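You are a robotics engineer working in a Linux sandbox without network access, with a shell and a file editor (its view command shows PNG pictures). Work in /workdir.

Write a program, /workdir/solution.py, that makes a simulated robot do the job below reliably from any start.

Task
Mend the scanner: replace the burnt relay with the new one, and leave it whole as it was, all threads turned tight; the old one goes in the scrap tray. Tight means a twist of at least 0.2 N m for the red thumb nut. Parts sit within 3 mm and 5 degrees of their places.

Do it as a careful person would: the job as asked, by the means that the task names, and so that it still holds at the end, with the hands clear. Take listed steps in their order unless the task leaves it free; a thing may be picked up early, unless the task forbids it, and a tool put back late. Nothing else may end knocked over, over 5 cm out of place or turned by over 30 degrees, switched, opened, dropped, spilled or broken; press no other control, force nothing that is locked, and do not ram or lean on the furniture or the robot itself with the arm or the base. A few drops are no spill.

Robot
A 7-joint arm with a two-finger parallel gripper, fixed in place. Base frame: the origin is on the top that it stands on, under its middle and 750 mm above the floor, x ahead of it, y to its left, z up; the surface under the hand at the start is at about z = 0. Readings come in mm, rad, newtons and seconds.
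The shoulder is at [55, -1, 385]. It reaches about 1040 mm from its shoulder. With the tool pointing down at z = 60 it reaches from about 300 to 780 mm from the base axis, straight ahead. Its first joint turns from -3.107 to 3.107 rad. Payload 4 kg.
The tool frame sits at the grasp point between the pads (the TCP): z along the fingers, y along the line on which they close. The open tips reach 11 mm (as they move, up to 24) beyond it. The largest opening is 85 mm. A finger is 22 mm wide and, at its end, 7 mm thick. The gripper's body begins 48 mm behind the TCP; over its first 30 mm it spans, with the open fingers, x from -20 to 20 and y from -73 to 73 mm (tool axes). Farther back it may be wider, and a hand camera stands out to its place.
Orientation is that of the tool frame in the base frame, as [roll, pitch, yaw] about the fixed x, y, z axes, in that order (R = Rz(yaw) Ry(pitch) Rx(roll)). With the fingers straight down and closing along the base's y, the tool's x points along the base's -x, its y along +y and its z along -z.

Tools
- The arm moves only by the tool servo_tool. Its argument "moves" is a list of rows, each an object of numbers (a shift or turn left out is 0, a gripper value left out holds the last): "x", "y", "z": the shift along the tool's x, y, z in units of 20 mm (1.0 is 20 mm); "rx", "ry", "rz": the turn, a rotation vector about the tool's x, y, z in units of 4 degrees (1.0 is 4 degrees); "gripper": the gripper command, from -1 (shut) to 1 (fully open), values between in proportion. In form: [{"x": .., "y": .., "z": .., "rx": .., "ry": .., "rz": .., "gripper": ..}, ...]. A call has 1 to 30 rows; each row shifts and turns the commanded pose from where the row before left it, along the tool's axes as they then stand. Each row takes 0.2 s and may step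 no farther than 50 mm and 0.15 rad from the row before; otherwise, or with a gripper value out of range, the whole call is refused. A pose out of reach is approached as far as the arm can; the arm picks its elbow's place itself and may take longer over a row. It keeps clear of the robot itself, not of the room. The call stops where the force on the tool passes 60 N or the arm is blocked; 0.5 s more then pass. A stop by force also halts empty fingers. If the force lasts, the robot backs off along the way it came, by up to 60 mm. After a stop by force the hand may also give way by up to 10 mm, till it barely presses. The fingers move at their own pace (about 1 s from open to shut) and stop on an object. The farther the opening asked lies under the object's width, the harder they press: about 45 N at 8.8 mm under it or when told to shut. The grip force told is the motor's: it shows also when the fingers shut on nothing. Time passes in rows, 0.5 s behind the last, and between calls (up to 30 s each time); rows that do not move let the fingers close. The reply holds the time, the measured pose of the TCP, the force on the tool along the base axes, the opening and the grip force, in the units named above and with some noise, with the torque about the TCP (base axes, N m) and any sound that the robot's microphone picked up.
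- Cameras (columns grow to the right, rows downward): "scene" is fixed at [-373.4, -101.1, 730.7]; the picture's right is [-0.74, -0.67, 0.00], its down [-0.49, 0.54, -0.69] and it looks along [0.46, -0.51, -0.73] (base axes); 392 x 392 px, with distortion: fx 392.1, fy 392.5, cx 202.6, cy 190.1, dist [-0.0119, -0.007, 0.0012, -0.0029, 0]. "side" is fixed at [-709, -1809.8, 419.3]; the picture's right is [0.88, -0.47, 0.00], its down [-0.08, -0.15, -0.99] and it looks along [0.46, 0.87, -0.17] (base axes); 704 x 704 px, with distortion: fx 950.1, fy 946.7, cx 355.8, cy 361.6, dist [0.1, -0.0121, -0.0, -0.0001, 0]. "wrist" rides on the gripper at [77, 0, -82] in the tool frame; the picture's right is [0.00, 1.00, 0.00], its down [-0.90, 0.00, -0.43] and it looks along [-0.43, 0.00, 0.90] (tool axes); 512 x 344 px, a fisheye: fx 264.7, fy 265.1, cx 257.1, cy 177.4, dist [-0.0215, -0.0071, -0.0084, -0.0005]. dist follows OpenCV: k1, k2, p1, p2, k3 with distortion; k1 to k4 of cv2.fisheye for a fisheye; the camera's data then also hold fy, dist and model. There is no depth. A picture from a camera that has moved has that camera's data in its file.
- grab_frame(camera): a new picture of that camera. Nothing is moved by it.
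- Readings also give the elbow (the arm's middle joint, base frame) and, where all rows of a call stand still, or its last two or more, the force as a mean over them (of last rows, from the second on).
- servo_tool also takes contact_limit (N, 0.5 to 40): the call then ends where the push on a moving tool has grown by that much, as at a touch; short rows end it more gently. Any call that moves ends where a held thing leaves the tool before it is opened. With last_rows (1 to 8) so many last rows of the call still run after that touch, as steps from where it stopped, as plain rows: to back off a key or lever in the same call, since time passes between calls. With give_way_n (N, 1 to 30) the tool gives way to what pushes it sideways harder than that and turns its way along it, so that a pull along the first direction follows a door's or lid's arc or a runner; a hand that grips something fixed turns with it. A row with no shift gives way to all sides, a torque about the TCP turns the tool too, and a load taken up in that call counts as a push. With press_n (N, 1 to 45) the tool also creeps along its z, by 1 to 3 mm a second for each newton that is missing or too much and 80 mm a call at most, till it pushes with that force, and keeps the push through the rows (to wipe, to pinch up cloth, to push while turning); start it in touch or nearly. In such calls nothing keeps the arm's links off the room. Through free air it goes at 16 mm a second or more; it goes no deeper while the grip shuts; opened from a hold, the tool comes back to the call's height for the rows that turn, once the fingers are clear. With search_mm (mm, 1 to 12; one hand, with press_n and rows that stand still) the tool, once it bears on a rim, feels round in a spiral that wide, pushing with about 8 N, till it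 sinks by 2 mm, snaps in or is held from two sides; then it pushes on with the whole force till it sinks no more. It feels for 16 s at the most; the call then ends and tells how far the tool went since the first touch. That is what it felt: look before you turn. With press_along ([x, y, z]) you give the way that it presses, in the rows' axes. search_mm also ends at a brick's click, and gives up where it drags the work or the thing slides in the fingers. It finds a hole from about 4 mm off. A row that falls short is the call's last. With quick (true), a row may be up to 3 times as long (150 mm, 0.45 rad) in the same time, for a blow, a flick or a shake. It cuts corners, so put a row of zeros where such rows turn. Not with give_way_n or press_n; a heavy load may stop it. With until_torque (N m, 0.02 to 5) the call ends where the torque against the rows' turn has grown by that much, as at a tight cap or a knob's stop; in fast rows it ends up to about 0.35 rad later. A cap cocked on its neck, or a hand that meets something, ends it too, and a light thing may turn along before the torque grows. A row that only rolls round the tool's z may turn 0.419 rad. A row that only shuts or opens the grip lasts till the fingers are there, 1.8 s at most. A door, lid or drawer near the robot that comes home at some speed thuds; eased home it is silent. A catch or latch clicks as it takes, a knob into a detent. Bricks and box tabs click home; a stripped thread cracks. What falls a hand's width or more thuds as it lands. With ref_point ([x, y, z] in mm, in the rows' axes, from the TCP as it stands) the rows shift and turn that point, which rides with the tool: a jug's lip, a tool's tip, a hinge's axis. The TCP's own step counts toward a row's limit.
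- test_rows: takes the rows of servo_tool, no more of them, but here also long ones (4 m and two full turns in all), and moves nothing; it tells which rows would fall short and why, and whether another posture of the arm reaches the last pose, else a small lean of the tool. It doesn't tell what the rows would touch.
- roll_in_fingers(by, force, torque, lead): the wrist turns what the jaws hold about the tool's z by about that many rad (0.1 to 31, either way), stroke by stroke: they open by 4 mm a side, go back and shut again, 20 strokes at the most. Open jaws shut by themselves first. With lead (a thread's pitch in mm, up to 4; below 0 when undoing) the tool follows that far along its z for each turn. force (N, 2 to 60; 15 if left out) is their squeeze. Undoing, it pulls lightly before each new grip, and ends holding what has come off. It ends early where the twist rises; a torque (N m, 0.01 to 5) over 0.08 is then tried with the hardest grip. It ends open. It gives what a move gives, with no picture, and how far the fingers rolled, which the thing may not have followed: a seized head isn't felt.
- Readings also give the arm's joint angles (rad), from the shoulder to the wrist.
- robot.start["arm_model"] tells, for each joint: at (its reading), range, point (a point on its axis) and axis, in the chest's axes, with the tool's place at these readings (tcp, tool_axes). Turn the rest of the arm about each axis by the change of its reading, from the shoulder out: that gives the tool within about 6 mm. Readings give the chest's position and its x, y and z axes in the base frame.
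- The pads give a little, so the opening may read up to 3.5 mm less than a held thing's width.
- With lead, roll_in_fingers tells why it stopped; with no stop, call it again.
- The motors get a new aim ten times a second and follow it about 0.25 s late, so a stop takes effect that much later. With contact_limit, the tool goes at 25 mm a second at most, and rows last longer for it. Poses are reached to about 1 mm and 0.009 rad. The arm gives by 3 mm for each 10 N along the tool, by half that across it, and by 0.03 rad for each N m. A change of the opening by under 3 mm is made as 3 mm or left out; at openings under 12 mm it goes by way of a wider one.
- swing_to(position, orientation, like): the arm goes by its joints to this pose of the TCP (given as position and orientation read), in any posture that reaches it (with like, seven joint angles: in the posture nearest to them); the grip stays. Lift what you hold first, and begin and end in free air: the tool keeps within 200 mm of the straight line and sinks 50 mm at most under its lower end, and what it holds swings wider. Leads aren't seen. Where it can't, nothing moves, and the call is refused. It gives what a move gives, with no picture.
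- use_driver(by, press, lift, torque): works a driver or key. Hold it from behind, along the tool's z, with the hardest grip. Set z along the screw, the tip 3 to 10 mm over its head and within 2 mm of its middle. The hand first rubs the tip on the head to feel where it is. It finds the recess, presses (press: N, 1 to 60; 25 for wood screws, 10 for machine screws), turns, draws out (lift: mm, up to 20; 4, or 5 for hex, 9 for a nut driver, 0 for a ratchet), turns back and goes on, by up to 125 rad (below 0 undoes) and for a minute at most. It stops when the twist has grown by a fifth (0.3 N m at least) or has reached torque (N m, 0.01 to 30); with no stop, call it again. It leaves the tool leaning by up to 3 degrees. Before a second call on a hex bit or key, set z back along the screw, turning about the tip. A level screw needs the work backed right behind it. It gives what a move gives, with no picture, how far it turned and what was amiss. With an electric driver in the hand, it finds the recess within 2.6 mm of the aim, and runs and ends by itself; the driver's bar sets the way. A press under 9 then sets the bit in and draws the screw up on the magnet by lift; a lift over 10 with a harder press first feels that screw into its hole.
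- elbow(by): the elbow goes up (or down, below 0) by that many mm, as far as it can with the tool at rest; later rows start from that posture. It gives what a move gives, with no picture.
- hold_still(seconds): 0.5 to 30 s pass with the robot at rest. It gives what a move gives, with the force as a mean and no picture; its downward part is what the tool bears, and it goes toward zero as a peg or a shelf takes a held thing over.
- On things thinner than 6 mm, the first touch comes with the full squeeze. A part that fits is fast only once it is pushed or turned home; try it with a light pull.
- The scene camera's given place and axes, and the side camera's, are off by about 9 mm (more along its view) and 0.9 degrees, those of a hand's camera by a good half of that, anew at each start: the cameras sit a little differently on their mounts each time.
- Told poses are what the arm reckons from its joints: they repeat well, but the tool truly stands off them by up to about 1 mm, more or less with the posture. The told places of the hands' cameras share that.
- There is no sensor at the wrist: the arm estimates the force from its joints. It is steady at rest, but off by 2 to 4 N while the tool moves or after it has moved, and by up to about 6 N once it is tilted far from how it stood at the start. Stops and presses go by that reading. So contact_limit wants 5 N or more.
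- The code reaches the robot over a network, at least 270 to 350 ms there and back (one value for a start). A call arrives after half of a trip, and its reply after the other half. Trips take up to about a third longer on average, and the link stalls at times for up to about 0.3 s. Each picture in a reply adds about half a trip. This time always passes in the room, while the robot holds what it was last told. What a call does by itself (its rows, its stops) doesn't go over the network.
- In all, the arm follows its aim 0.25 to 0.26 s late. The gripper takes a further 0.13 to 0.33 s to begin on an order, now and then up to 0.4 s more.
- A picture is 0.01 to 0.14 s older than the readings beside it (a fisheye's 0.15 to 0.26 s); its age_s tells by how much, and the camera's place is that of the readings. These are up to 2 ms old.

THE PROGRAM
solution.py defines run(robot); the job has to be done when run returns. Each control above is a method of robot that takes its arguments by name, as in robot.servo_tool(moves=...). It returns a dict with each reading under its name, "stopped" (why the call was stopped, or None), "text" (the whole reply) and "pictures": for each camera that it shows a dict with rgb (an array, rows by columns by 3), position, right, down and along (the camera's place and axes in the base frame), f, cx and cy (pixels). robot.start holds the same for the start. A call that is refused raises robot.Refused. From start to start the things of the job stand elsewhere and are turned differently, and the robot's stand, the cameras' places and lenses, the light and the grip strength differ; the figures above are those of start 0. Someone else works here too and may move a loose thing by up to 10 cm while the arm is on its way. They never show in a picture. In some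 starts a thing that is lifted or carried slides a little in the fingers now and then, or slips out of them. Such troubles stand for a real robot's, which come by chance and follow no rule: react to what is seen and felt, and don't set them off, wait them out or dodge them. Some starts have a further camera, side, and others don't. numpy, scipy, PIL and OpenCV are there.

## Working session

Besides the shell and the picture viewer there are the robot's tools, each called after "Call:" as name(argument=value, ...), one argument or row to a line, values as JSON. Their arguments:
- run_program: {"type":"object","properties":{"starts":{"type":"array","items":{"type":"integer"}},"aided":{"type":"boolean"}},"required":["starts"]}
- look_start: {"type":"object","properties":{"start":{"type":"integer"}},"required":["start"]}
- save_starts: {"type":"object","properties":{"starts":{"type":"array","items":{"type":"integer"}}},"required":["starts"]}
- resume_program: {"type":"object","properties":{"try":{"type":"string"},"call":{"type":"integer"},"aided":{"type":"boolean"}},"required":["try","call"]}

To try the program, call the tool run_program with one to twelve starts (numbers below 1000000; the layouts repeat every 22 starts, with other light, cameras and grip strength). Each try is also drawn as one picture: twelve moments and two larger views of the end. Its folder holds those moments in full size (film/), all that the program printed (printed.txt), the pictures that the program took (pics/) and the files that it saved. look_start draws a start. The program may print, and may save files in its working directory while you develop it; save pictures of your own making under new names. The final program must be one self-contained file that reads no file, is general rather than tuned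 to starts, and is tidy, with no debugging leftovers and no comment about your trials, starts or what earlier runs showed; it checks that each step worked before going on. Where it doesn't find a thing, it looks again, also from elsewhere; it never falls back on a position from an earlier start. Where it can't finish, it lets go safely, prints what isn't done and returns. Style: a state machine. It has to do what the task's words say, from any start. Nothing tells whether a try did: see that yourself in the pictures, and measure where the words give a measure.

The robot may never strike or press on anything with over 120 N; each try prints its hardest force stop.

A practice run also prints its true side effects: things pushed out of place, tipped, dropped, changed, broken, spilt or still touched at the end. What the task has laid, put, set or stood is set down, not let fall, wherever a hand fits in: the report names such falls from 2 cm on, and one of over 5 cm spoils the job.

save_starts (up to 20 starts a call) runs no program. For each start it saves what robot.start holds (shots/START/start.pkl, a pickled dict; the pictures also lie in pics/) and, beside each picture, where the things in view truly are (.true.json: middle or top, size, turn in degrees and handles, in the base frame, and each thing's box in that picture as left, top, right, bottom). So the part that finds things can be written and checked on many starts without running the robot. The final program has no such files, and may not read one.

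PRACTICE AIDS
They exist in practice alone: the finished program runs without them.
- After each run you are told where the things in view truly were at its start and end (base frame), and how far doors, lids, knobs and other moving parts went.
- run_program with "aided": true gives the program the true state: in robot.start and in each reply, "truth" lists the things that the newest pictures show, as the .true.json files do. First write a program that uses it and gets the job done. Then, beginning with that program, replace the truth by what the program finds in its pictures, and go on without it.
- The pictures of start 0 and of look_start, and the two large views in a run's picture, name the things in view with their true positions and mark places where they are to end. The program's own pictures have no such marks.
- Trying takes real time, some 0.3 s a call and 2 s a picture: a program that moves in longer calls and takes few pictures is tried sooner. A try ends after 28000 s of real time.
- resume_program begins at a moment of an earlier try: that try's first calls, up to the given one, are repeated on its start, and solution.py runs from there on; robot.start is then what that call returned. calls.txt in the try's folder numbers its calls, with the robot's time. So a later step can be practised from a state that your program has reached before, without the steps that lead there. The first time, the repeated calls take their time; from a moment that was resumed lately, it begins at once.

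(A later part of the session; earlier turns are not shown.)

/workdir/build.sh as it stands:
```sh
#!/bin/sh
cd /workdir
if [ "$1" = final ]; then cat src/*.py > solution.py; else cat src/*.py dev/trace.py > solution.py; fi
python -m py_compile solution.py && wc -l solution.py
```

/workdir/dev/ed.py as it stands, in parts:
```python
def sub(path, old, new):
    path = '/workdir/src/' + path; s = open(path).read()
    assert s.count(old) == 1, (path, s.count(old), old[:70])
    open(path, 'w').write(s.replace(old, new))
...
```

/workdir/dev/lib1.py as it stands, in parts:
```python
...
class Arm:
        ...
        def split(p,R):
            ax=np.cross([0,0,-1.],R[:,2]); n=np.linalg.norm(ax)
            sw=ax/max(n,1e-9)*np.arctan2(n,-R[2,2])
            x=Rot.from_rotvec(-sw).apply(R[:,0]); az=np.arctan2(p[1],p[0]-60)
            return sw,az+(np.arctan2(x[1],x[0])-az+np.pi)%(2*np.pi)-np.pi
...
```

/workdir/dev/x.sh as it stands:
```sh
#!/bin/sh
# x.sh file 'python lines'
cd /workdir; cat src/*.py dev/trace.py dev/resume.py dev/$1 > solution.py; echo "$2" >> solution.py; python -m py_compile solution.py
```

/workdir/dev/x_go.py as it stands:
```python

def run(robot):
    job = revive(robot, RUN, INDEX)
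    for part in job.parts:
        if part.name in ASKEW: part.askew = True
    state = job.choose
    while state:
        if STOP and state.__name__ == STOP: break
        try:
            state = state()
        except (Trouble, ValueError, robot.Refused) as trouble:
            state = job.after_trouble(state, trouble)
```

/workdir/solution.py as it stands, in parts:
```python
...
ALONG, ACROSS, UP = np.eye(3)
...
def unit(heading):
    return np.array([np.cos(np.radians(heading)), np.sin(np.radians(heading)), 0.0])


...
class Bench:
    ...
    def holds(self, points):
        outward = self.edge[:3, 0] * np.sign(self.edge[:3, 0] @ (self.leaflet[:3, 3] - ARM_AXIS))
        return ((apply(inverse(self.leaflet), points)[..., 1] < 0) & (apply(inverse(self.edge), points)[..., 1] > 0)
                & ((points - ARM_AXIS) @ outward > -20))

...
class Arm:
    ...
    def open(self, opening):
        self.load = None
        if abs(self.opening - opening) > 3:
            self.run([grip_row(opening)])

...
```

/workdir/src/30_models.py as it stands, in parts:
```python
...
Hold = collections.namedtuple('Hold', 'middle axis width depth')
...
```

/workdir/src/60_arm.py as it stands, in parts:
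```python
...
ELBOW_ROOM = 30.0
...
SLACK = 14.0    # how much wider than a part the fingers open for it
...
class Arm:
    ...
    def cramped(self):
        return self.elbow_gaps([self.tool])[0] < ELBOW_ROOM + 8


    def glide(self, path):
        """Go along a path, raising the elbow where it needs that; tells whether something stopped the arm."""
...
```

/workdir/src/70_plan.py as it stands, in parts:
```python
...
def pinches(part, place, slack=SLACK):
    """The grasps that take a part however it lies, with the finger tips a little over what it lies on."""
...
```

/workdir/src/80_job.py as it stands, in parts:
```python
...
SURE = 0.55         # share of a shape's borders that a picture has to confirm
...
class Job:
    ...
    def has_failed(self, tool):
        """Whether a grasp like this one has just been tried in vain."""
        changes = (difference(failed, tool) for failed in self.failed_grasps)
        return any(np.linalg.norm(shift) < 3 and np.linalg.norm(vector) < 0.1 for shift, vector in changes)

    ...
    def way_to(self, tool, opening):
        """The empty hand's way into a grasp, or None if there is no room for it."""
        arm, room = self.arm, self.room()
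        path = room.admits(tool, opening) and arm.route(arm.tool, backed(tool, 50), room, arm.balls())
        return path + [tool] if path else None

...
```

```bash
cd /workdir && sed -n 301,740p src/80_job.py
```

```text
        """Carry the held part to a pose and lower it; tells whether it got there and, if it should be, is borne."""
        arm = self.arm
        self.travel(shifted(self.tool_for(place), UP * 45))
        for _ in range(2):
            doubt = 4 if arm.load is not self.burnt and self.measure_in_hand() else 9
            if -doubt - 3 < arm.lower(self.tool_for(place), 5, beyond=(doubt + 5) * borne) < doubt:
                return True
        return False

    def let_go(self, where):
        arm, part = self.arm, self.arm.load
        opening = arm.pinch + SLACK + 1
        dip = -lowest_tip(arm.tool, opening)
        if dip > 1:
            arm.follow(line(arm.tool, shifted(arm.tool, UP * dip), 10))
        arm.open(opening)
        part.where = where

    def leave_on_bench(self, place):
        arm, part = self.arm, self.arm.load
        laid = Thing(part.name, part.shape, place)
        if not self.set_down(place, laid.bottom < 1):
            self.bench.rule_out(laid)
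            raise Trouble(f'the {part.name} is not borne at the height of the bench')
        self.let_go(LOOSE)
        part.place = pose((*part.place[:2, 3], place[2, 3]), place[:3, :3])
        arm.follow(line(arm.tool, backed(arm.tool, 45), 20))

    def stroke_range(self, nut):
        """The wrist's twists between which the hand and the arm are clear over a nut."""
        room = self.room(self.scanner, *self.fitted())
        runs = itertools.groupby(range(-130, 131, 10),
                                 lambda twisted: room.admits(self.over_nut(nut, twisted, 0), nut.width + SLACK, 10))
        twists = max((list(run) for clear, run in runs if clear), key=len, default=[])
        spare = sum(self.troubles[state, nut] for state in ('unscrew', 'screw_down'))
        twists = twists[spare:len(twists) - spare]
        while len(twists) > 3:
            low, high = twists[0], twists[-1]
            stroke = [self.over_nut(nut, twisted, 0) for twisted in twists[len(twists) // 2::-1] + twists]
            approach = sweep([polar(self.arm.tool), polar(stroke[0])])
            gaps = self.arm.elbow_gaps(approach + stroke)[len(approach):]
            if min(gaps) > ELBOW_ROOM and self.arm.can_follow(approach + stroke):
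                return low, high
            twists = twists[1:-1]
        raise Trouble(f'no room to turn the {nut.name}')

    def over_nut(self, nut, twisted, rise):
        seat = (self.scanner.place @ nut.seat)[:3, 3]
        return off_the_base(from_polar(azimuth(seat), radius(seat), seat[2] + nut.height + rise, twisted), 15)

    def stroke(self, nut, degrees, rise, **options):
        """Pinch a nut and turn it; tells whether the turn was stopped."""
        stopped = self.arm.run([grip_row(nut.width - 10)] + self.arm.roll(degrees, rise), **options)
        if abs(self.arm.opening - nut.width) > 4:
            raise Trouble(f'the fingers missed the {nut.name}')
        return stopped

    def turn_back(self, nut, twisted, rise):
        """Let go of a nut and bring the open fingers to the start of the next stroke."""
        arm = self.arm
        if arm.cramped:
            arm.open(nut.width + SLACK)
            arm.raise_elbow()
        arm.run([grip_row(nut.width + SLACK)] + arm.roll(twisted - twist(arm.tool)))
        if arm.cramped:
            arm.raise_elbow()
        arm.steer(self.over_nut(nut, twisted, rise), 0.7)

    # States

    def find_scanner(self):
        """Find the scanner, first in the fixed cameras, and learn on it how the hand's camera sits."""
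        arm, shape, attempt = self.arm, self.scanner_shape(True), self.troubles['find_scanner', None]
        cameras = sorted(self.robot.start['pictures'], key=lambda camera: camera != 'scene')
        camera = cameras[attempt % len(cameras)]
        picture = self.robot.grab_frame(camera=camera)['pictures'][camera]
        hint, quality = locate([arm.view(picture) if camera == 'wrist' else View(picture)], shape, UPRIGHT,
                               ARM_AXIS, 600, lambda place: 200 < radius(place[:3, 3]) < 750)
        if quality < 0.3:
            raise Trouble(f'the {camera} camera does not show the scanner')
        self.high_views = self.overview(azimuth(hint[:3, 3]), attempt)
        levels = [flat(0, 0, 0, z) for z in (-14, 0, 14)]
        place, quality = locate(self.high_views[1:], shape, levels, hint[:3, 3], 150, rise=10, hunch=hint)
        if quality < 0.35:
            raise Trouble('the hand camera does not show the scanner')
        # The scanner stands on the bench, so its seeming height is an error of the camera's place.
        mount = np.append(-place[2, 3] * self.high_views[1].told[2, :3], np.zeros(3))
        place = at_height(place, 0)
        self.put_scanner(place)
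        self.low_views = [self.look_from(place[:3, 3], 180, twisted) for twisted in (-135, -45, 45, 135)]
        for _ in range(2):
            mount, place, quality = fit_mount(self.low_views + self.high_views, shape, place, mount)
        if quality < SURE:
            raise Trouble('the views of the scanner disagree')
        arm.mount = mount
        self.put_scanner(place)
        return self.survey

    def survey(self):
        """Find the other things and map the free bench."""
        around, attempt = azimuth(self.scanner.middle), self.troubles['survey', None]
        views = self.overview(around, attempt) if attempt else self.high_views
        middle = ARM_AXIS + unit(around) * 500
        if not self.spot(self.leaflet, views, self.scanner.middle, 450):
            raise Trouble('the leaflet is not to be seen')
        self.wall.place = self.leaflet.place
        self.arm.backdrop = Room([self.leaflet, self.wall])
        for thing in (self.tray, self.holder, self.new):
            self.spot(thing, views, middle, 400)
        edge = front_edge(views, self.leaflet.place, self.things(self.stand, self.wall))
        self.bench = Bench(views + self.low_views, self.leaflet.place, edge, self.things())
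        return self.choose

    def choose(self):
        """Pick the next step from where the parts are."""
        if self.bench is None:
            return self.find_scanner if self.scanner.place is None or not self.arm.mount.any() else self.survey
        if self.arm.load:
            self.part = self.arm.load
            if self.part is self.burnt:
                return self.scrap
            return self.lay_down if self.part.askew else self.park if self.opening_up() else self.mount
        if self.arm.wound_up:
            return self.unwind
        for self.part in sorted(self.parts, key=lambda part: part.where != LOST):
            if self.part.where == LOST:
                return self.search
            if self.part.where == LOOSE and self.part.askew:
                return self.set_right
        if self.opening_up():
            for self.part in self.nuts + self.plates:
                if self.part.where == FITTED:
                    return self.unscrew if self.part in self.nuts else self.lift_off
            self.part = self.burnt
            return self.lift_off if self.burnt else self.tell_burnt
        for self.part in [self.new] + self.plates[::-1] + self.nuts:
            if self.part.where == LOOSE:
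                return self.fetch
            if self.part in self.nuts and self.part not in self.tight:
                return self.screw_down
        self.part = None
        return self.inspect

    def unwind(self):
        """Rise into free air and swing the arm back into its usual posture."""
        arm = self.arm
        arm.glide(line(arm.tool, at_height(arm.tool, max(arm.height, 180)), 30))
        arm.glide(line(arm.tool, arm.tool @ pose(axes=turn(UP * arm.joints[6] / 2)), 30))
        arm.glide(line(arm.tool, at_height(arm.tool, 300), 30))
        arm.swing(from_polar(azimuth(self.scanner.middle), 430, 340, 0))
        if arm.wound_up:
            raise Trouble('the arm is still wound up')
        return self.choose

    def set_right(self):
        """See whether a part stands upright where it can be taken from above, and take it up if not."""
        part = self.part
        self.find(part)
        if part is not self.burnt and self.straight_grasps(part):
            part.askew, self.laid_askew = False, []
            return self.choose
        grasps = [grasp for slack in (SLACK, SLACK / 2) for grasp in pinches(part, part.place, slack)
                  if not self.has_failed(part.place @ grasp.tool) and self.way_to(part.place @ grasp.tool, grasp.opening)]
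        if not grasps:
            self.push_out(part)
            raise Trouble(f'the fingers could not get round the {part.name} where it lay')
        if part is self.burnt:
            self.pick_up(part, min(grasps, key=lambda grasp: awkwardness(part, part.place, grasp)))
        else:
            self.pick_up(part, self.plan_move(part, grasps)[0])
        return self.choose

    def lay_down(self):
        """Set the held part on the bench, as nearly upright as its grasp allows."""
        arm, part = self.arm, self.arm.load
        _, goal = self.plan_move(part, [Grasp(inverse(part.in_hand), arm.pinch, arm.pinch + SLACK)])
        self.leave_on_bench(goal)
        self.laid_askew.append(goal)
        return self.choose

    def unscrew(self):
        """Turn a nut until a light pull lifts it off its post."""
        arm, nut = self.arm, self.part
        self.measure_scanner()
        low, high = self.stroke_range(nut)
        self.reach_for(nut, self.over_nut(nut, (low + high) / 2, 0), nut.width + SLACK)
        self.tight.discard(nut)
        turns, step = 0.0, (high - low) / 360
        while turns < 2 * THREAD:
            self.turn_back(nut, low, min(turns, THREAD))
            if self.stroke(nut, high - low, min(step, max(THREAD - turns, 0))):
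                raise Trouble(f'the {nut.name} will not turn')
            turns += step
            if turns > THREAD - 0.5 and arm.draw_up(NUT_SEAT + THREAD + nut.height + 5, 8, step=1.5):
                nut.place = arm.tool @ inverse(upright_grasps(nut)[0].tool)
                arm.take(nut, nut.width)
                arm.draw_up(arm.height + 15, 10)
                return self.choose
        raise Trouble(f'the {nut.name} does not come off')

    def lift_off(self):
        """Lift a plate off the posts, or the burnt relay out of its socket."""
        arm, part = self.arm, self.part
        self.measure_scanner()
        room = self.room(self.scanner, *self.fitted())
        tools = [part.place @ grasp.tool for grasp in upright_grasps(part)]
        tool = min(tools, key=lambda tool: abs(twist(tool)) + 360 * (not room.admits(tool, part.width + SLACK)))
        self.reach_for(part, tool, part.width + SLACK)
        arm.take(part, part.width)
        clear = part.height + 8 + (POST_TOP if part in self.plates else self.relays[0].seat[2, 3] + 31)
        if not arm.draw_up(clear, 15 if part in self.plates else 25):
            arm.lower(tool)
            self.let_go(FITTED)
            raise Trouble(f'the {part.name} is stuck')
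        return self.choose

    def tell_burnt(self):
        """The burnt relay is the one that is not blue."""
        views = self.measure_scanner(2)
        rim = np.column_stack([rectangle(12.5, 22), np.full(4, 31)])
        blues = []
        for relay in self.relays:
            points = apply(relay.place, rim)
            colours = [view.colours(view.project(points)[None])[0][view.shows(points)] for view in views]
            blues.append(np.median(np.vstack(colours) @ BLUE))
        if min(blues) > 0.4 * sorted(blues)[1]:
            raise Trouble('no relay looks burnt')
        self.burnt = self.relays[int(np.argmin(blues))]
        self.burnt.name, self.new.seat = 'burnt relay', self.burnt.seat
        for relay in self.relays:
            relay.shape = BURNT_RELAY if relay is self.burnt else GOOD_RELAY
        return self.choose

    def park(self):
        """Lay the held part on the bench, leaving room for the plates that are still to come off."""
        part = self.arm.load
        parts = [other for other in self.parts if other is part or other in self.to_come_off()]
        self.leave_on_bench(self.spots_for(parts)[parts.index(part)].place)
        return self.choose

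    def scrap(self):
        """Set the burnt relay down in the scrap tray."""
        arm, relay, tray = self.arm, self.burnt, self.tray
        self.find(tray)
        around, out = azimuth(tray.middle), radius(tray.middle)
        for degrees, nearer in itertools.product((0, 15, 30), (0, 12, 24)):
            place = pose(axes=down(around, degrees)) @ relay.in_hand
            place = shifted(place, ARM_AXIS + unit(around) * (out - nearer) - apply(place, relay.shape.middle))
            place = shifted(place, UP * (4 - apply(place, relay.shape.corners)[:, 2].min()))
            if self.room(tray).admits(self.tool_for(place), relay.width + SLACK):
                break
        else:
            raise Trouble('the scrap tray is out of reach')
        if not self.set_down(place):
            raise Trouble("the burnt relay is not borne at the height of the tray's floor")
        self.make_sure_of(tray)
        self.let_go(SCRAPPED)
        arm.follow(line(arm.tool, shifted(arm.tool, UP * 45), 20))
        return self.choose

    def fetch(self):
        """Pick a part up from the bench to mount it."""
        part = self.part
        grasps = self.straight_grasps(part) if self.look_closely(part, part.middle) else []
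        if not grasps:
            part.askew = True
            return self.set_right

        def wrist_turn(grasp):
            seated = abs(twist(self.scanner.place @ part.seat @ grasp.tool))
            return abs(twist(part.place @ grasp.tool)) + 2 * seated * (part in self.plates)

        self.pick_up(part, min(grasps, key=wrist_turn))
        return self.choose

    def mount(self):
        """Put the held part over the posts, or into the socket, and lower it to its seat."""
        arm, part = self.arm, self.arm.load
        is_nut, is_relay = part in self.nuts, part is self.new
        self.measure_scanner()
        room = self.room(self.scanner, *self.fitted())

        def wrist_turn(spin):
            tool = self.tool_for(self.scanner.place @ part.seat @ flat(0, 0, spin))
            kept = 0 if is_nut or is_relay or spin == 0 else 180
            return abs(twist(tool)) + kept + 720 * (not room.admits(tool, part.width + SLACK))

        spin = min(part.kind.spins, key=wrist_turn)
        seat = self.scanner.place @ part.seat @ flat(0, 0, spin, THREAD if is_nut else 0)
        entry = SOCKET_RIM if is_relay else POST_TOP
        self.travel(self.tool_for(at_height(seat, entry + (35 if is_relay else 20))))
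        if not self.measure_in_hand():
            raise Trouble(f'the {part.name} sits oddly in the fingers')
        if arm.lower(self.tool_for(at_height(seat, entry + 8))) > 3:
            raise Trouble(f'the {part.name} met something on its way down')
        arm.steer(self.tool_for(at_height(seat, entry + 5)), 0.6)
        arm.steer(self.tool_for(at_height(seat, entry + 2.5)), 0.3)
        left = arm.lower(self.tool_for(at_height(seat, entry - 5)), step=2.5)
        if is_relay:
            home = arm.press(22)
            if not home:
                arm.wiggle_in(25, 4)
                home = 'snap' in arm.reply['text'] or arm.press(22)
        else:
            if left > 3:
                arm.wiggle_in(7, 3)
            for _ in range(2):
                if arm.lower(at_height(arm.tool, self.tool_for(seat)[2, 3]), beyond=4) < 2:
                    break
                arm.wiggle_in(7, 2)
        self.measure_in_hand()
        if not (is_relay and home) and (part.place[2, 3] > seat[2, 3] + 2 or apart(part.place, seat) > 2.5):
            raise Trouble(f'the {part.name} did not go down to its seat')
        self.let_go(FITTED)
        self.put_scanner(self.scanner.place)
        return self.screw_down if is_nut else self.check_seat

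    def check_seat(self):
        """See that the part just put in sits at its height."""
        part = self.part
        self.arm.follow(line(self.arm.tool, shifted(self.arm.tool, UP * 30), 15))
        over = self.height_over_seat(part, self.measure_scanner(2))
        if over is None or over > 2.4:
            part.where = LOST
            raise Trouble(f'the {part.name} is not seen on its seat')
        return self.choose

    def screw_down(self):
        """Run a nut down its thread and tighten it."""
        arm, nut = self.arm, self.part
        at_hand = apart(arm.tool, nut.place) < 5 and arm.height < NUT_SEAT + THREAD + nut.height + 5
        if not at_hand:
            self.measure_scanner()
        low, high = self.stroke_range(nut)
        if not at_hand:
            self.reach_for(nut, self.over_nut(nut, (low + high) / 2, 2.5), nut.width + SLACK)
        turns, step, tight = 0.0, (high - low) / 360, False
        while turns < THREAD + 4 and not tight:
            self.turn_back(nut, high, 2.5)
            turns += step
            if self.stroke(nut, low - high, -step - 0.5, until_torque=0.3) or turns > THREAD + 2:
                self.turn_back(nut, (low + high) / 2, 1.5)
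                tight = arm.twist_tight(TIGHT)
        arm.open(nut.width + SLACK)
        arm.follow(line(arm.tool, shifted(arm.tool, UP * 30), 15))
        over = self.height_over_seat(nut, self.measure_scanner(2))
        if over is None:
            nut.where = LOST
            raise Trouble(f'the {nut.name} is not seen on its post')
        if tight and over > 4.5:
            return self.unscrew
        if not tight or over > 1:
            raise Trouble(f'the {nut.name} is not tight yet')
        self.tight.add(nut)
        return self.choose

    def search(self):
        """Find a part that got away; a nut may have stayed on its post and the burnt relay may lie in the tray."""
        part = self.part
        part.askew, self.laid_askew = True, []
        self.find(part)
        part.where = LOOSE
        if part in self.nuts and apart(part.place, self.scanner.place @ part.seat) < 3 and part.bottom > NUT_SEAT - 4:
            part.where, part.askew = FITTED, False
            self.put_scanner(self.scanner.place)
        elif part is self.burnt and self.tray.place is not None and part.bottom < 10:
            if (np.abs(apply(inverse(self.tray.place), part.middle)[:2]) < 47).all():
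                part.where = SCRAPPED
        return self.choose

    def inspect(self):
        """Take a last look at the closed scanner and leave the hand clear above it."""
        views = self.measure_scanner(2)
        for self.part in self.nuts:
            over = self.height_over_seat(self.part, views)
            if over is None or over > 1.5:
                self.tight.discard(self.part)
                raise Trouble(f'the {self.part.name} is not down on the shield plate')
        self.travel(at_height(self.arm.tool, 250))
        print('Done: the new relay is in, the scanner is closed and the burnt relay is in the scrap tray.')
        return None

    def after_trouble(self, state, trouble):
        print(f'{state.__name__}: {trouble}')
        if state in (self.give_up, self.withdraw):
            return self.withdraw if state == self.give_up else self.report
        key = state.__name__, self.part
        self.troubles[key] += 1
        self.regrip = state == self.mount and self.troubles[key] % 2 == 0
        return self.give_up if self.troubles[key] > 5 or self.troubles.total() > 30 else self.back_off

    def back_off(self):
        """Get clear of whatever went wrong, then go on from what is known."""
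        arm = self.arm
        if not arm.load and self.part and arm.opening < self.part.width + SLACK - 3:
            arm.open(self.part.width + SLACK)
        over_scanner = self.scanner.place is not None and apart(arm.tool, self.scanner.place) < 110
        if arm.height < 200:
            arm.draw_up(max(arm.height + 20, 150 * over_scanner), 15)
        return self.park if self.regrip and arm.load else self.choose

    def give_up(self):
        """Lay what is held on a free spot."""
        if self.arm.load:
            self.arm.draw_up(self.arm.height + 40, 15)
            self.park()
        return self.withdraw

    def withdraw(self):
        """Lower whatever is still held until it is borne, let go and lift the hand clear."""
        arm = self.arm
        if arm.load:
            arm.lower(at_height(arm.tool, 10))
            self.let_go(LOOSE)
        arm.open(max(arm.opening, 45))
        arm.draw_up(max(arm.height, 200), 15)
        return self.report

    def report(self):
        undone = [f'the {part.name} is not in the scanner' for part in [self.new] + self.plates + self.nuts
                  if part.where != FITTED]
        undone += [f'the {nut.name} is not tight' for nut in self.nuts if nut.where == FITTED and nut not in self.tight]
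        if self.burnt is None or self.burnt.where != SCRAPPED:
            undone.append('the burnt relay is not in the scrap tray')
        print('Not finished: ' + '; '.join(undone or ['the last check failed']) + '.')
        return None


def run(robot):
    Job(robot).run()
```

```bash
cd /workdir && cat runs/037_start7/printed.txt | cut -c1-250 | tail -30; tail -30 runs/037_start7/log.txt | cut -c1-200; dev/x.sh x_go.py "RUN, INDEX, ASKEW, STOP = '034_start16', 13, ['shield plate'], 'lift_off'"
```

```text
    pic 5 make_sure_of<reach_for<pick_up op28.8
    fit BAR make_sure_of<reach_for<pick_up q0.92 d[-0.04 -0.39 -0.01  0.   -0.    0.08] at [360.42 195.21   0.69  -2.14  -0.16 -14.42]
  739 feel<lower<reach_for [275.3 217.7  40.3] tw30 ln0.2 F[-0.2, -0.4, 0.2] Tz0.06 op28.8 g0.1 q3=0.02 q6=-0.04 eg213 
  740 steer<reach_for<pick_up [275.3 217.7  37.1] tw30 ln0.2 F[0.2, 0.0, 0.2] Tz0.03 op28.8 g0.1 q3=0.03 q6=-0.05 eg212 
    pic 6 make_sure_of<reach_for<pick_up op28.8
    fit BAR make_sure_of<reach_for<pick_up q0.91 d[-0.21 -0.5  -0.02  0.   -0.    0.08] at [360.23 195.14   0.69  -2.14  -0.16 -14.42]
  742 take<pick_up<set_right [275.  218.   37.2] tw30 ln0.2 F[-1.0, 0.7, -0.2] Tz-0.18 op14.5 g45.9 q3=0.02 q6=-0.03 eg213 
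  744 feel<draw_up<pick_up [275.  218.3  52. ] tw30 ln0.2 F[2.0, -0.7, -1.9] Tz0.01 op14.5 g45.1 q3=-0.01 q6=0.02 eg220 
== lay_down hold-down bar
    can_follow plan_move<lay_down True
  746 set_down<leave_on_bench<lay_down [286.3 248.7  81.8] tw28 ln2.2 F[0.9, 0.0, -0.6] Tz-0.13 op14.5 g45.9 q3=-0.12 q6=0.14 eg235 
    pic 7 measure_in_hand<set_down<leave_on_bench op14.5
    fit BAR measure_in_hand<set_down<leave_on_bench q0.93 d[-0.05 -0.68 -0.02 -0.16 -0.1   0.31] at [372.06 226.91  45.47   0.1   -0.39 -14.32]
    in hand hold-down bar ok=True q0.93 d[-0.68 -0.05  0.  ] [-0.09 -0.16 -0.31] now [-0.88 88.46 36.37] at [372.06 226.91  45.47   0.1   -0.39 -14.32]
  750 feel<lower<set_down [285.9 251.1  37. ] tw27 ln2.1 F[0.1, 0.8, -1.2] Tz0.18 op14.5 g46.0 q3=-0.03 q6=0.00 eg217 stopped in row 11: TOUCH row's line, as far along as the tool got
  752 open<let_go<leave_on_bench [286.  250.9  37.1] tw27 ln2.1 F[0.7, 0.0, -0.8] Tz0.02 op29.2 g0.1 q3=-0.03 q6=0.01 eg217 
  754 leave_on_bench<lay_down [287.3 250.1  82.7] tw27 ln2.1 F[0.3, 0.6, -0.4] Tz-0.1 op29.2 g0.1 q3=-0.13 q6=0.15 eg237 
== set_right hold-down bar
  758 look_from<look_closely<find [312.1 238.4 105.5] tw135 ln0.5 F[-0.1, 0.8, 0.2] Tz0.23 op29.2 g0.0 q3=-0.67 q6=0.53 eg290 
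  760 raise_elbow<look_from<look_closely [311.7 238.3 105.5] tw135 ln0.6 F[1.2, 1.2, 0.6] Tz0.06 op29.2 g0.0 q3=-0.34 q6=0.35 eg280 out of reach, approached as far as the arm can: row 1
    pic 8 look_from<look_closely<find op29.2
  765 look_from<look_closely<find [380.1 287.3 106.1] tw45 ln0.4 F[-0.1, -0.3, 1.1] Tz-0.03 op29.2 g0.0 q3=0.01 q6=0.48 eg232 
    pic 9 look_from<look_closely<find op29.2
  769 look_from<look_closely<find [431.  219.4 107.2] tw-45 ln0.3 F[0.7, 1.4, -0.8] Tz0.06 op29.2 g0.1 q3=0.42 q6=0.56 eg211 
    pic 10 look_from<look_closely<find op29.2
  774 look_from<look_closely<find [362.  169.2 105.9] tw-135 ln0.5 F[1.8, -0.5, -0.4] Tz-0.08 op29.2 g0.0 q3=0.74 q6=0.56 eg148 
  776 raise_elbow<look_from<look_closely [362.4 169.2 105.8] tw-135 ln0.4 F[0.3, -0.6, -0.5] Tz-0.17 op29.2 g0.1 q3=0.42 q6=0.38 eg210 out of reach, approached as far as the arm can: row 1
    pic 11 look_from<look_closely<find op29.2
    locate BAR spot<look_closely<find q0.91 at [371.46 228.65   1.04  -2.35  -0.02 -14.92]
== tell_burnt None
```

View /workdir/runs/037_start7/film.png

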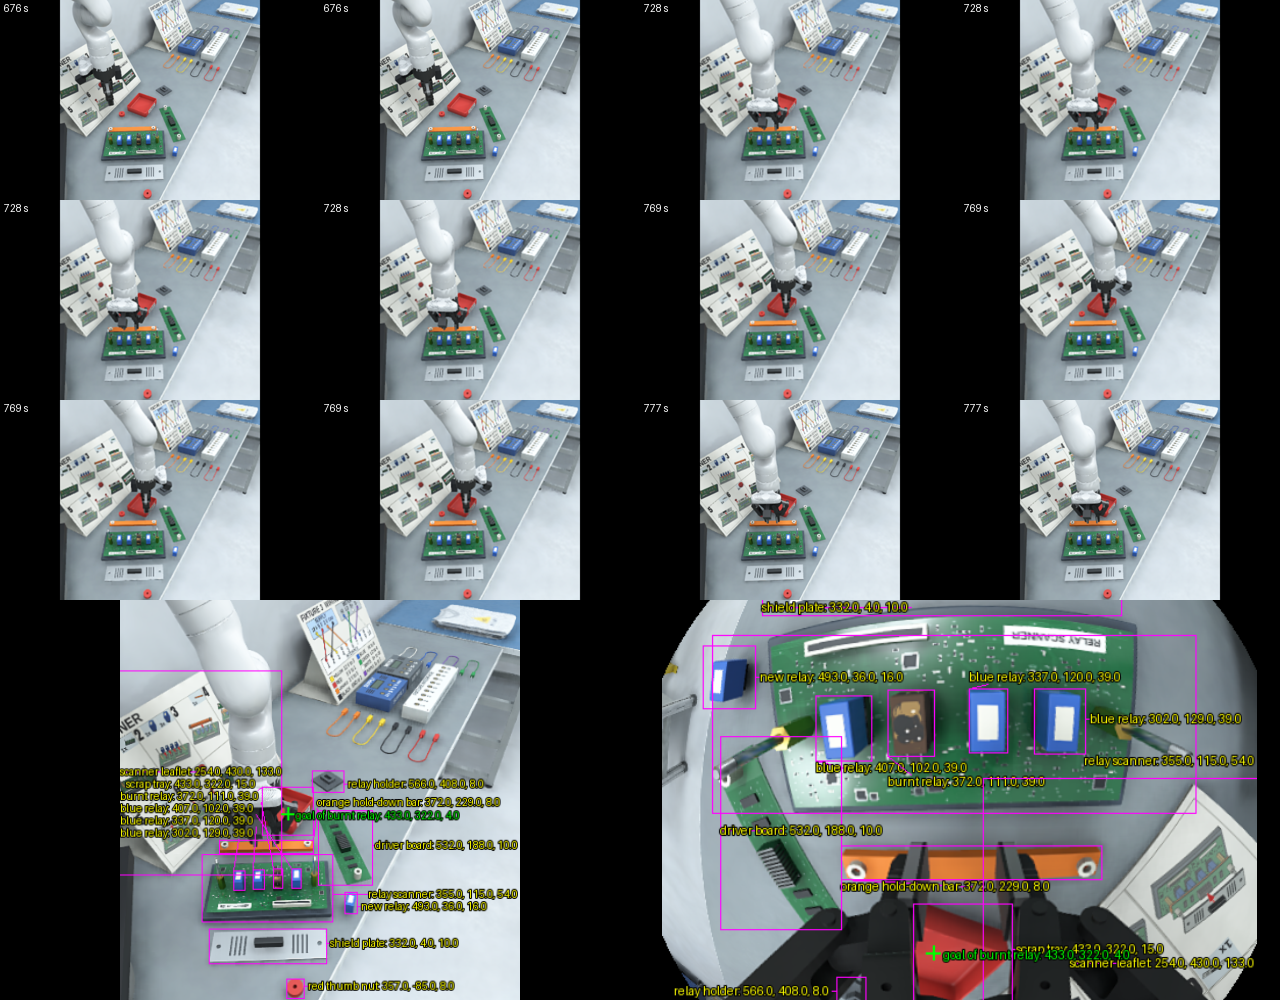

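Call:
resume_program(
  try="034_start16",
  call=198,
  aided=true,
)

```text
start 16: the program ran to its end; ended at 688 s after 26 calls; force stops 0; side effects: none; picture: runs/038_start16/film.png
truly, at the start (base frame, mm): relay scanner middle [152.0, 362.0, 54.0], turned 93.0 degrees; orange hold-down bar middle [152.0, 362.0, 63.0], turned 93.0 degrees; driver board middle [152.0, 362.0, 81.0], turned 93.0 degrees; shield plate middle [152.0, 362.0, 101.0], turned 93.0 degrees; blue relay middle [155.0, 308.0, 39.0], turned 93.0 degrees; blue relay middle [153.0, 344.0, 39.0], turned 93.0 degrees; new relay middle [164.0, 701.0, 10.0], turned -70.0 degrees; blue relay middle [149.0, 416.0, 39.0], turned 93.0 degrees; red thumb nut middle [157.0, 274.0, 103.0], turned 93.0 degrees; red thumb nut middle [148.0, 450.0, 103.0], turned 93.0 degrees; burnt relay middle [151.0, 380.0, 39.0], turned 93.0 degrees; scrap tray top [81.0, 575.0, 4.0], turned -104.0 degrees
truly, at the end (base frame, mm): relay scanner middle [152.0, 362.0, 54.0], turned 93.0 degrees; orange hold-down bar middle [152.0, 362.0, 63.0], turned 93.0 degrees; driver board middle [152.0, 362.0, 81.0], turned 93.0 degrees; shield plate middle [259.0, 420.0, 10.0], turned 82.0 degrees; blue relay middle [155.0, 308.0, 39.0], turned 93.0 degrees; blue relay middle [153.0, 344.0, 39.0], turned 93.0 degrees; new relay middle [295.0, 533.0, 16.0], turned 141.0 degrees; blue relay middle [149.0, 416.0, 39.0], turned 93.0 degrees; red thumb nut middle [248.0, 208.0, 8.0], turned 164.0 degrees; red thumb nut middle [296.0, 311.0, 8.0], turned 97.0 degrees; burnt relay middle [151.0, 380.0, 39.0], turned 93.0 degrees; scrap tray top [81.0, 575.0, 4.0], turned -104.0 degrees; scrap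 tray middle [81.0, 575.0, 15.0], turned -104.0 degrees; scanner leaflet middle [-134.0, 485.0, 133.0], turned 90.0 degrees; relay holder middle [175.0, 746.0, 8.0], turned 83.0 degrees
set_right: the fingers could not get round the shield plate where it lay
```

```bash
cd /workdir && cat runs/038_start16/log.txt | cut -c1-220 | head -70
```

```text
  597 revive [289.2 334.6 170.1] tw-135 ln0.4 F[0.4, 0.0, -1.4] Tz0.07 op26.0 g0.1 q3=0.47 q6=0.67  taken
== set_right shield plate
  601 look_from<look_closely<find [282.7 332.7 119.2] tw-135 ln0.2 F[0.0, -0.7, 0.1] Tz0.03 op26.0 g0.0 q3=0.38 q6=0.51 eg308 
    pic 1 look_from<look_closely<find op26.0
  605 look_from<look_closely<find [323.2 409.  118.8] tw-45 ln0.1 F[0.6, -0.2, -0.7] Tz0.11 op26.0 g0.2 q3=-0.00 q6=0.64 eg347 
    pic 2 look_from<look_closely<find op26.0
  609 look_from<look_closely<find [247.3 448.2 120. ] tw45 ln0.2 F[-1.6, 0.8, 0.9] Tz0.18 op26.0 g0.1 q3=-0.44 q6=0.70 eg341 
    pic 3 look_from<look_closely<find op26.0
  614 look_from<look_closely<find [206.8 373.3 118.8] tw135 ln0.1 F[-0.4, -1.8, -0.2] Tz0.25 op26.0 g0.0 q3=-0.80 q6=0.72 eg359 
  616 raise_elbow<look_from<look_closely [206.9 373.4 119. ] tw135 ln0.1 F[-0.7, 1.4, 0.6] Tz0.14 op26.0 g0.1 q3=-0.27 q6=0.48 eg310 out of reach, approached as far as the arm can: row 1
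    pic 4 look_from<look_closely<find op26.0
    locate SHIELD spot<look_closely<find q0.86 at [267.98 390.58   9.32  18.19  -0.11 -92.45]
  648 open<push_out<set_right [206.9 373.3 118.9] tw135 ln0.1 F[-0.8, 1.4, 0.6] Tz0.14 op0.0 g32.6 q3=-0.27 q6=0.48 eg310 
  654 push_out<set_right [260.7 273.7  72. ] tw34 ln0.3 F[0.8, 0.7, 1.0] Tz0.19 op0.0 g32.7 q3=0.10 q6=0.18 eg319 
  656 feel<lower<push_out [260.9 275.1  27.1] tw34 ln0.2 F[-0.9, -0.9, 1.5] Tz0.05 op0.0 g33.0 q3=0.03 q6=0.05 eg321 
  659 feel<push_out<set_right [261.7 305.8  27.4] tw31 ln0.2 F[0.1, -0.6, 0.3] Tz0.14 op0.0 g32.3 q3=0.06 q6=0.13 eg320 
  662 feel<draw_up<push_out [261.5 306.3  72. ] tw31 ln0.2 F[0.3, 0.6, 1.2] Tz0.01 op0.0 g33.1 q3=0.12 q6=0.25 eg312 
!! set_right: the fingers could not get round the shield plate where it lay
  663 open<back_off [261.5 306.4  72. ] tw31 ln0.2 F[0.3, 0.6, 1.1] Tz0.01 op26.0 g0.0 q3=0.12 q6=0.25 eg312 
  665 feel<draw_up<back_off [261.3 306.   92.7] tw31 ln0.2 F[-1.1, 0.7, -1.3] Tz0.14 op26.0 g0.0 q3=0.14 q6=0.30 eg303 
== set_right shield plate
  670 look_from<look_closely<find [207.8 372.7 119.2] tw135 ln0.1 F[-1.4, -1.6, -0.3] Tz-0.02 op26.0 g0.1 q3=-0.27 q6=0.48 eg310 
    pic 5 look_from<look_closely<find op26.0
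  674 look_from<look_closely<find [247.4 447.8 118.6] tw45 ln0.1 F[-0.9, 0.8, 0.5] Tz0.16 op26.0 g0.0 q3=0.14 q6=0.64 eg292 
    pic 6 look_from<look_closely<find op26.0
  679 look_from<look_closely<find [322.6 408.5 119.2] tw-45 ln0.1 F[-1.2, -0.1, 0.5] Tz0.19 op26.0 g0.0 q3=0.58 q6=0.76 eg283 
  681 raise_elbow<look_from<look_closely [322.7 409.  119.6] tw-45 ln0.1 F[0.1, -0.4, 0.9] Tz0.12 op26.0 g0.2 q3=0.36 q6=0.68 eg306 out of reach, approached as far as the arm can: row 1
    pic 7 look_from<look_closely<find op26.0
  685 look_from<look_closely<find [282.4 333.3 120.5] tw-135 ln0.2 F[-1.0, -0.1, 0.1] Tz0.14 op26.0 g0.0 q3=0.71 q6=0.65 eg283 
  687 raise_elbow<look_from<look_closely [282.7 333.5 120.3] tw-135 ln0.1 F[-1.3, -0.3, 0.0] Tz0.2 op26.0 g0.0 q3=0.35 q6=0.50 eg309 out of reach, approached as far as the arm can: row 1
    pic 8 look_from<look_closely<find op26.0
    locate SHIELD spot<look_closely<find q0.93 at [258.83 419.7    0.15   0.04   0.11  82.16]
== lift_off driver board
```

View /workdir/runs/038_start16/film.png

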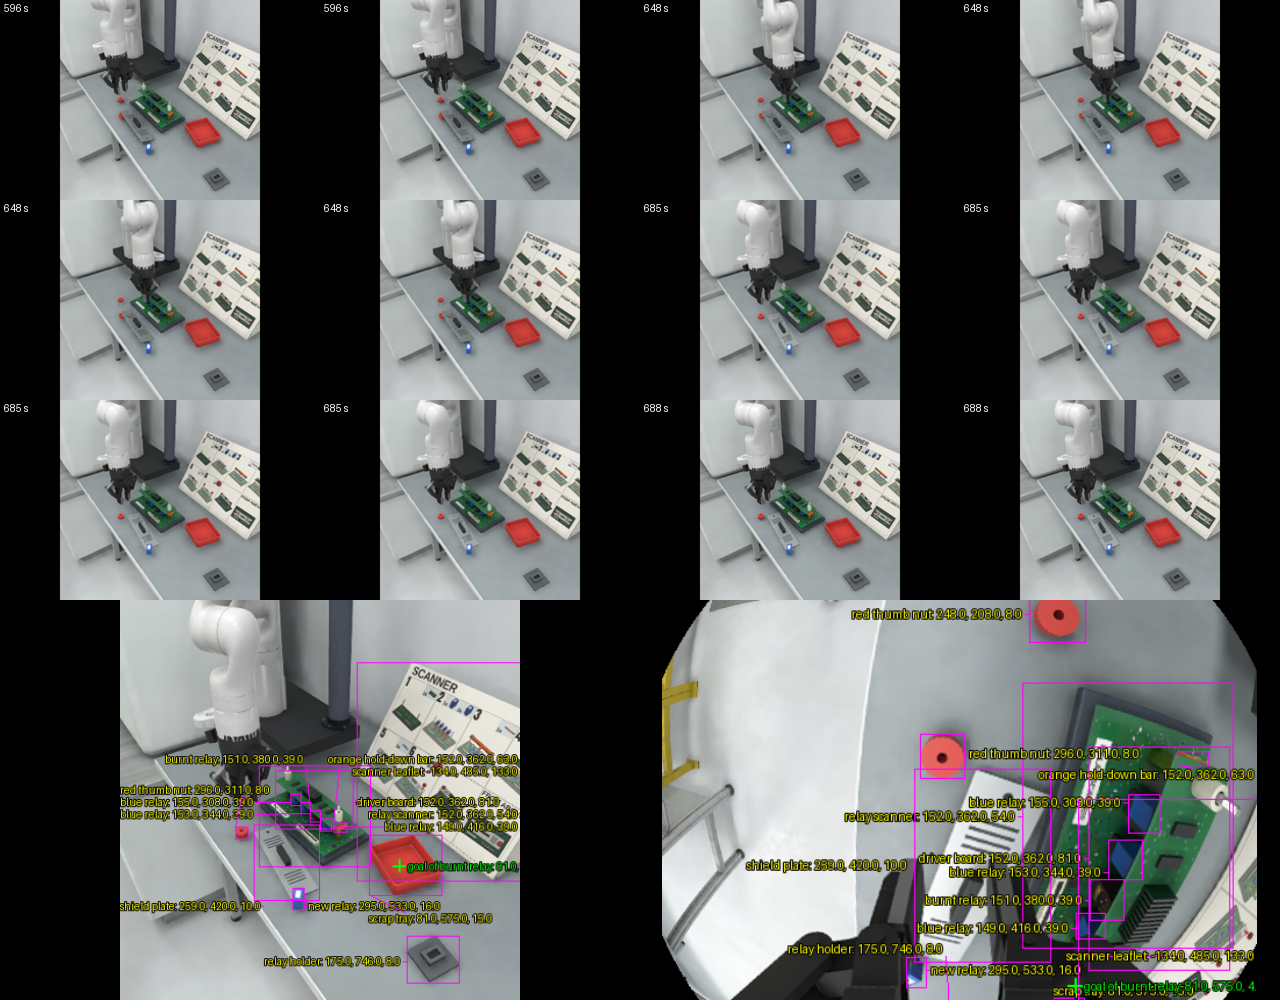

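```bash
cd /workdir && ./build.sh final && awk 'length>120 {print FILENAME": "FNR": "length": "$0}' src/*.py; python - <<'E'
import re
s=open('/workdir/solution.py').read()
L=s.split('\n')
for i,l in enumerate(L):
    if l.startswith('# -----'):
        print(i+1,repr(L[i-3][:40]),repr(L[i-2]),repr(L[i-1]),l[-25:],repr(L[i+1]),repr(L[i+2][:30]))
for m in re.finditer(r'\n\n\n    ',s): print('double blank in class', s[:m.start()].count('\n'))
import ast,collections
t=ast.parse(s)
names=collections.Counter()
for n in ast.walk(t):
    if isinstance(n,ast.Name): names[n.id]+= isinstance(n.ctx,ast.Load)
    if isinstance(n,ast.Attribute): names[n.attr]+= isinstance(n.ctx,ast.Load)
for n in ast.walk(t):
    if isinstance(n,(ast.FunctionDef,ast.ClassDef)) and not names[n.name]: print('unused def',n.name)
    if isinstance(n,ast.Name) and isinstance(n.ctx,ast.Store) and not names[n.id]: print('unused name',n.id,n.lineno)
    if isinstance(n,ast.Attribute) and isinstance(n.ctx,ast.Store) and not names[n.attr]: print('unused attr',n.attr,n.lineno)
    if isinstance(n,ast.FunctionDef):
        loads={x.id for x in ast.walk(n) if isinstance(x,ast.Name) and isinstance(x.ctx,ast.Load)}
        for a in n.args.args:
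            if a.arg not in loads and a.arg!='self': print('unused arg',n.name,a.arg)
        for x in ast.walk(n):
            if isinstance(x,ast.Name) and isinstance(x.ctx,ast.Store) and x.id not in loads and x.id!='_': print('unused local',n.name,x.id)
E
cat dev/ed.py
```

```text
1977 solution.py
src/30_models.py: 113: 122:                   [Hold((0, 0, 19), ACROSS, 27.8, 10), Hold((0, 0, 19), ALONG, 15.9, 10), Hold((0, 0, 15.5), UP, 31, 10)],
src/70_plan.py: 31: 125:     for hold, side, degrees in itertools.product(part.kind.holds, (1, -1), (-52, -45, -38, -30, -15, 0, 15, 30, 38, 45, 52)):
src/70_plan.py: 115: 126:         if starts and free and all(bench.holds(part.middle + way * distance + 30 * unit(side)) for side in range(0, 360, 45)):
src/80_job.py: 216: 122:             place, quality = max([(place, quality)] + [found for found in fits if found[1] > SURE + 0.05], key=likelihood)
src/80_job.py: 463: 122:                   if not self.has_failed(part.place @ grasp.tool) and self.way_to(part.place @ grasp.tool, grasp.opening)]
16 'from scipy.spatial.transform import Rota' '' '' ---------------- geometry '' 'ALONG, ACROSS, UP = np.eye(3)'
101 '    return np.sqrt(57.15 ** 2 - (opening' '' '' ------------------ shapes '' '# A tone is a mix of red, gree'
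220 '    return shape.block(rectangle(48, 60)' '' '' -------------- the things '' 'POSTS = (-88.0, 88.0)'
390 '' '' '' ---------------- pictures '' 'class View:'
543 '    return values[6:12], nudged(place, v' '' '' ---------- finding things '' 'def bench_grid(centre, count, '
723 '        self.bare &= ~self.footprints([t' '' '' ------------------ moving '' 'SHOULDER = ARM_AXIS + 385 * UP'
1086 "        return 'rose to the torque' in s" '' '' -------- grasps and spots '' 'MOST_LEAN = 57.0'
1248 '                    if room.admits(spot ' '            yield from ((grasp, spot @ release) for spot in itertools.islice(good, 0, 20, 5))' '' ----------------- the job '' 'SURE = 0.55         # share of'
double blank in class 953
unused name _ 594
unused name _ 959
unused name _ 1023
unused name _ 1035
unused name _ 1044
unused name _ 1551
unused name _ 1638
unused name _ 890
unused name _ 1723
unused name _ 1854
unused name _ 614
unused name _ 1154
unused name _ 1206
unused name _ 590
unused name _ 590
unused name _ 840
unused name _ 841
unused name _ 842
unused name _ 1216
def sub(path, old, new):
    path = '/workdir/src/' + path; s = open(path).read()
    assert s.count(old) == 1, (path, s.count(old), old[:70])
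    open(path, 'w').write(s.replace(old, new))
def method(path, name, new):
    """replace a def (any indent) up to the next def/class/comment of the same or lower indent"""
    import re
    path = '/workdir/src/' + path; lines = open(path).read().split('\n')
    at = [i for i, l in enumerate(lines) if re.match(rf'\s*def {name}\(', l)]; assert len(at) == 1, (name, at)
    i = at[0]; ind = len(lines[i]) - len(lines[i].lstrip()); j = i + 1
    while j < len(lines) and (not lines[j].strip() or len(lines[j]) - len(lines[j].lstrip()) > ind): j += 1
    while not lines[j - 1].strip(): j -= 1
    lines[i:j] = new.strip('\n').split('\n') if new else []
    open(path, 'w').write('\n'.join(lines))
```

```bash
cd /workdir && python - <<'E'
exec(open('dev/ed.py').read())
sub('30_models.py', """                  [Hold((0, 0, 19), ACROSS, 27.8, 10), Hold((0, 0, 19), ALONG, 15.9, 10), Hold((0, 0, 15.5), UP, 31, 10)],
""", """                  [Hold((0, 0, 19), ACROSS, 27.8, 10), Hold((0, 0, 19), ALONG, 15.9, 10),
                   Hold((0, 0, 15.5), UP, 31, 10)],
""")
sub('70_plan.py', "MOST_LEAN = 57.0\n", "MOST_LEAN = 57.0\nLEANS = (-52, -45, -38, -30, -15, 0, 15, 30, 38, 45, 52)\n")
sub('70_plan.py', "(1, -1), (-52, -45, -38, -30, -15, 0, 15, 30, 38, 45, 52)):", "(1, -1), LEANS):")
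sub('70_plan.py', """        if starts and free and all(bench.holds(part.middle + way * distance + 30 * unit(side)) for side in range(0, 360, 45)):
""", """        borne = all(bench.holds(part.middle + way * distance + 30 * unit(side)) for side in range(0, 360, 45))
        if starts and free and borne:
""")
sub('80_job.py', """            place, quality = max([(place, quality)] + [found for found in fits if found[1] > SURE + 0.05], key=likelihood)
""", """            confirmed = [found for found in fits if found[1] > SURE + 0.05]
            place, quality = max([(place, quality)] + confirmed, key=likelihood)
""")
sub('80_job.py', """        grasps = [grasp for slack in (SLACK, SLACK / 2) for grasp in pinches(part, part.place, slack)
                  if not self.has_failed(part.place @ grasp.tool) and self.way_to(part.place @ grasp.tool, grasp.opening)]
""", """        untried = (grasp for slack in (SLACK, SLACK / 2) for grasp in pinches(part, part.place, slack)
                   if not self.has_failed(part.place @ grasp.tool))
        grasps = [grasp for grasp in untried if self.way_to(part.place @ grasp.tool, grasp.opening)]
""")
sub('60_arm.py', "< ELBOW_ROOM + 8\n\n\n", "< ELBOW_ROOM + 8\n\n")
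import glob
files=sorted(glob.glob('src/*.py'))
for f in files:
    s=open(f).read().strip('\n')+'\n'
    if f!=files[-1]: s+='\n\n'
    open(f,'w').write(s)
E
./build.sh final && awk 'length>120' solution.py; python - <<'E'
s=open('/workdir/solution.py').read()
print(s.count('\n\n\n\n'), s.count('\n\n\n# -----'), s.count('# --------------------'))
E
grep -n "open(\|pickle\|truth\|/workdir" solution.py | grep -v "arm.open\|self.open\|def open"; rm -rf src_038; cp -r src src_038; cp solution.py final_038.py.bak
```

```text
1981 solution.py
0 8 8
```

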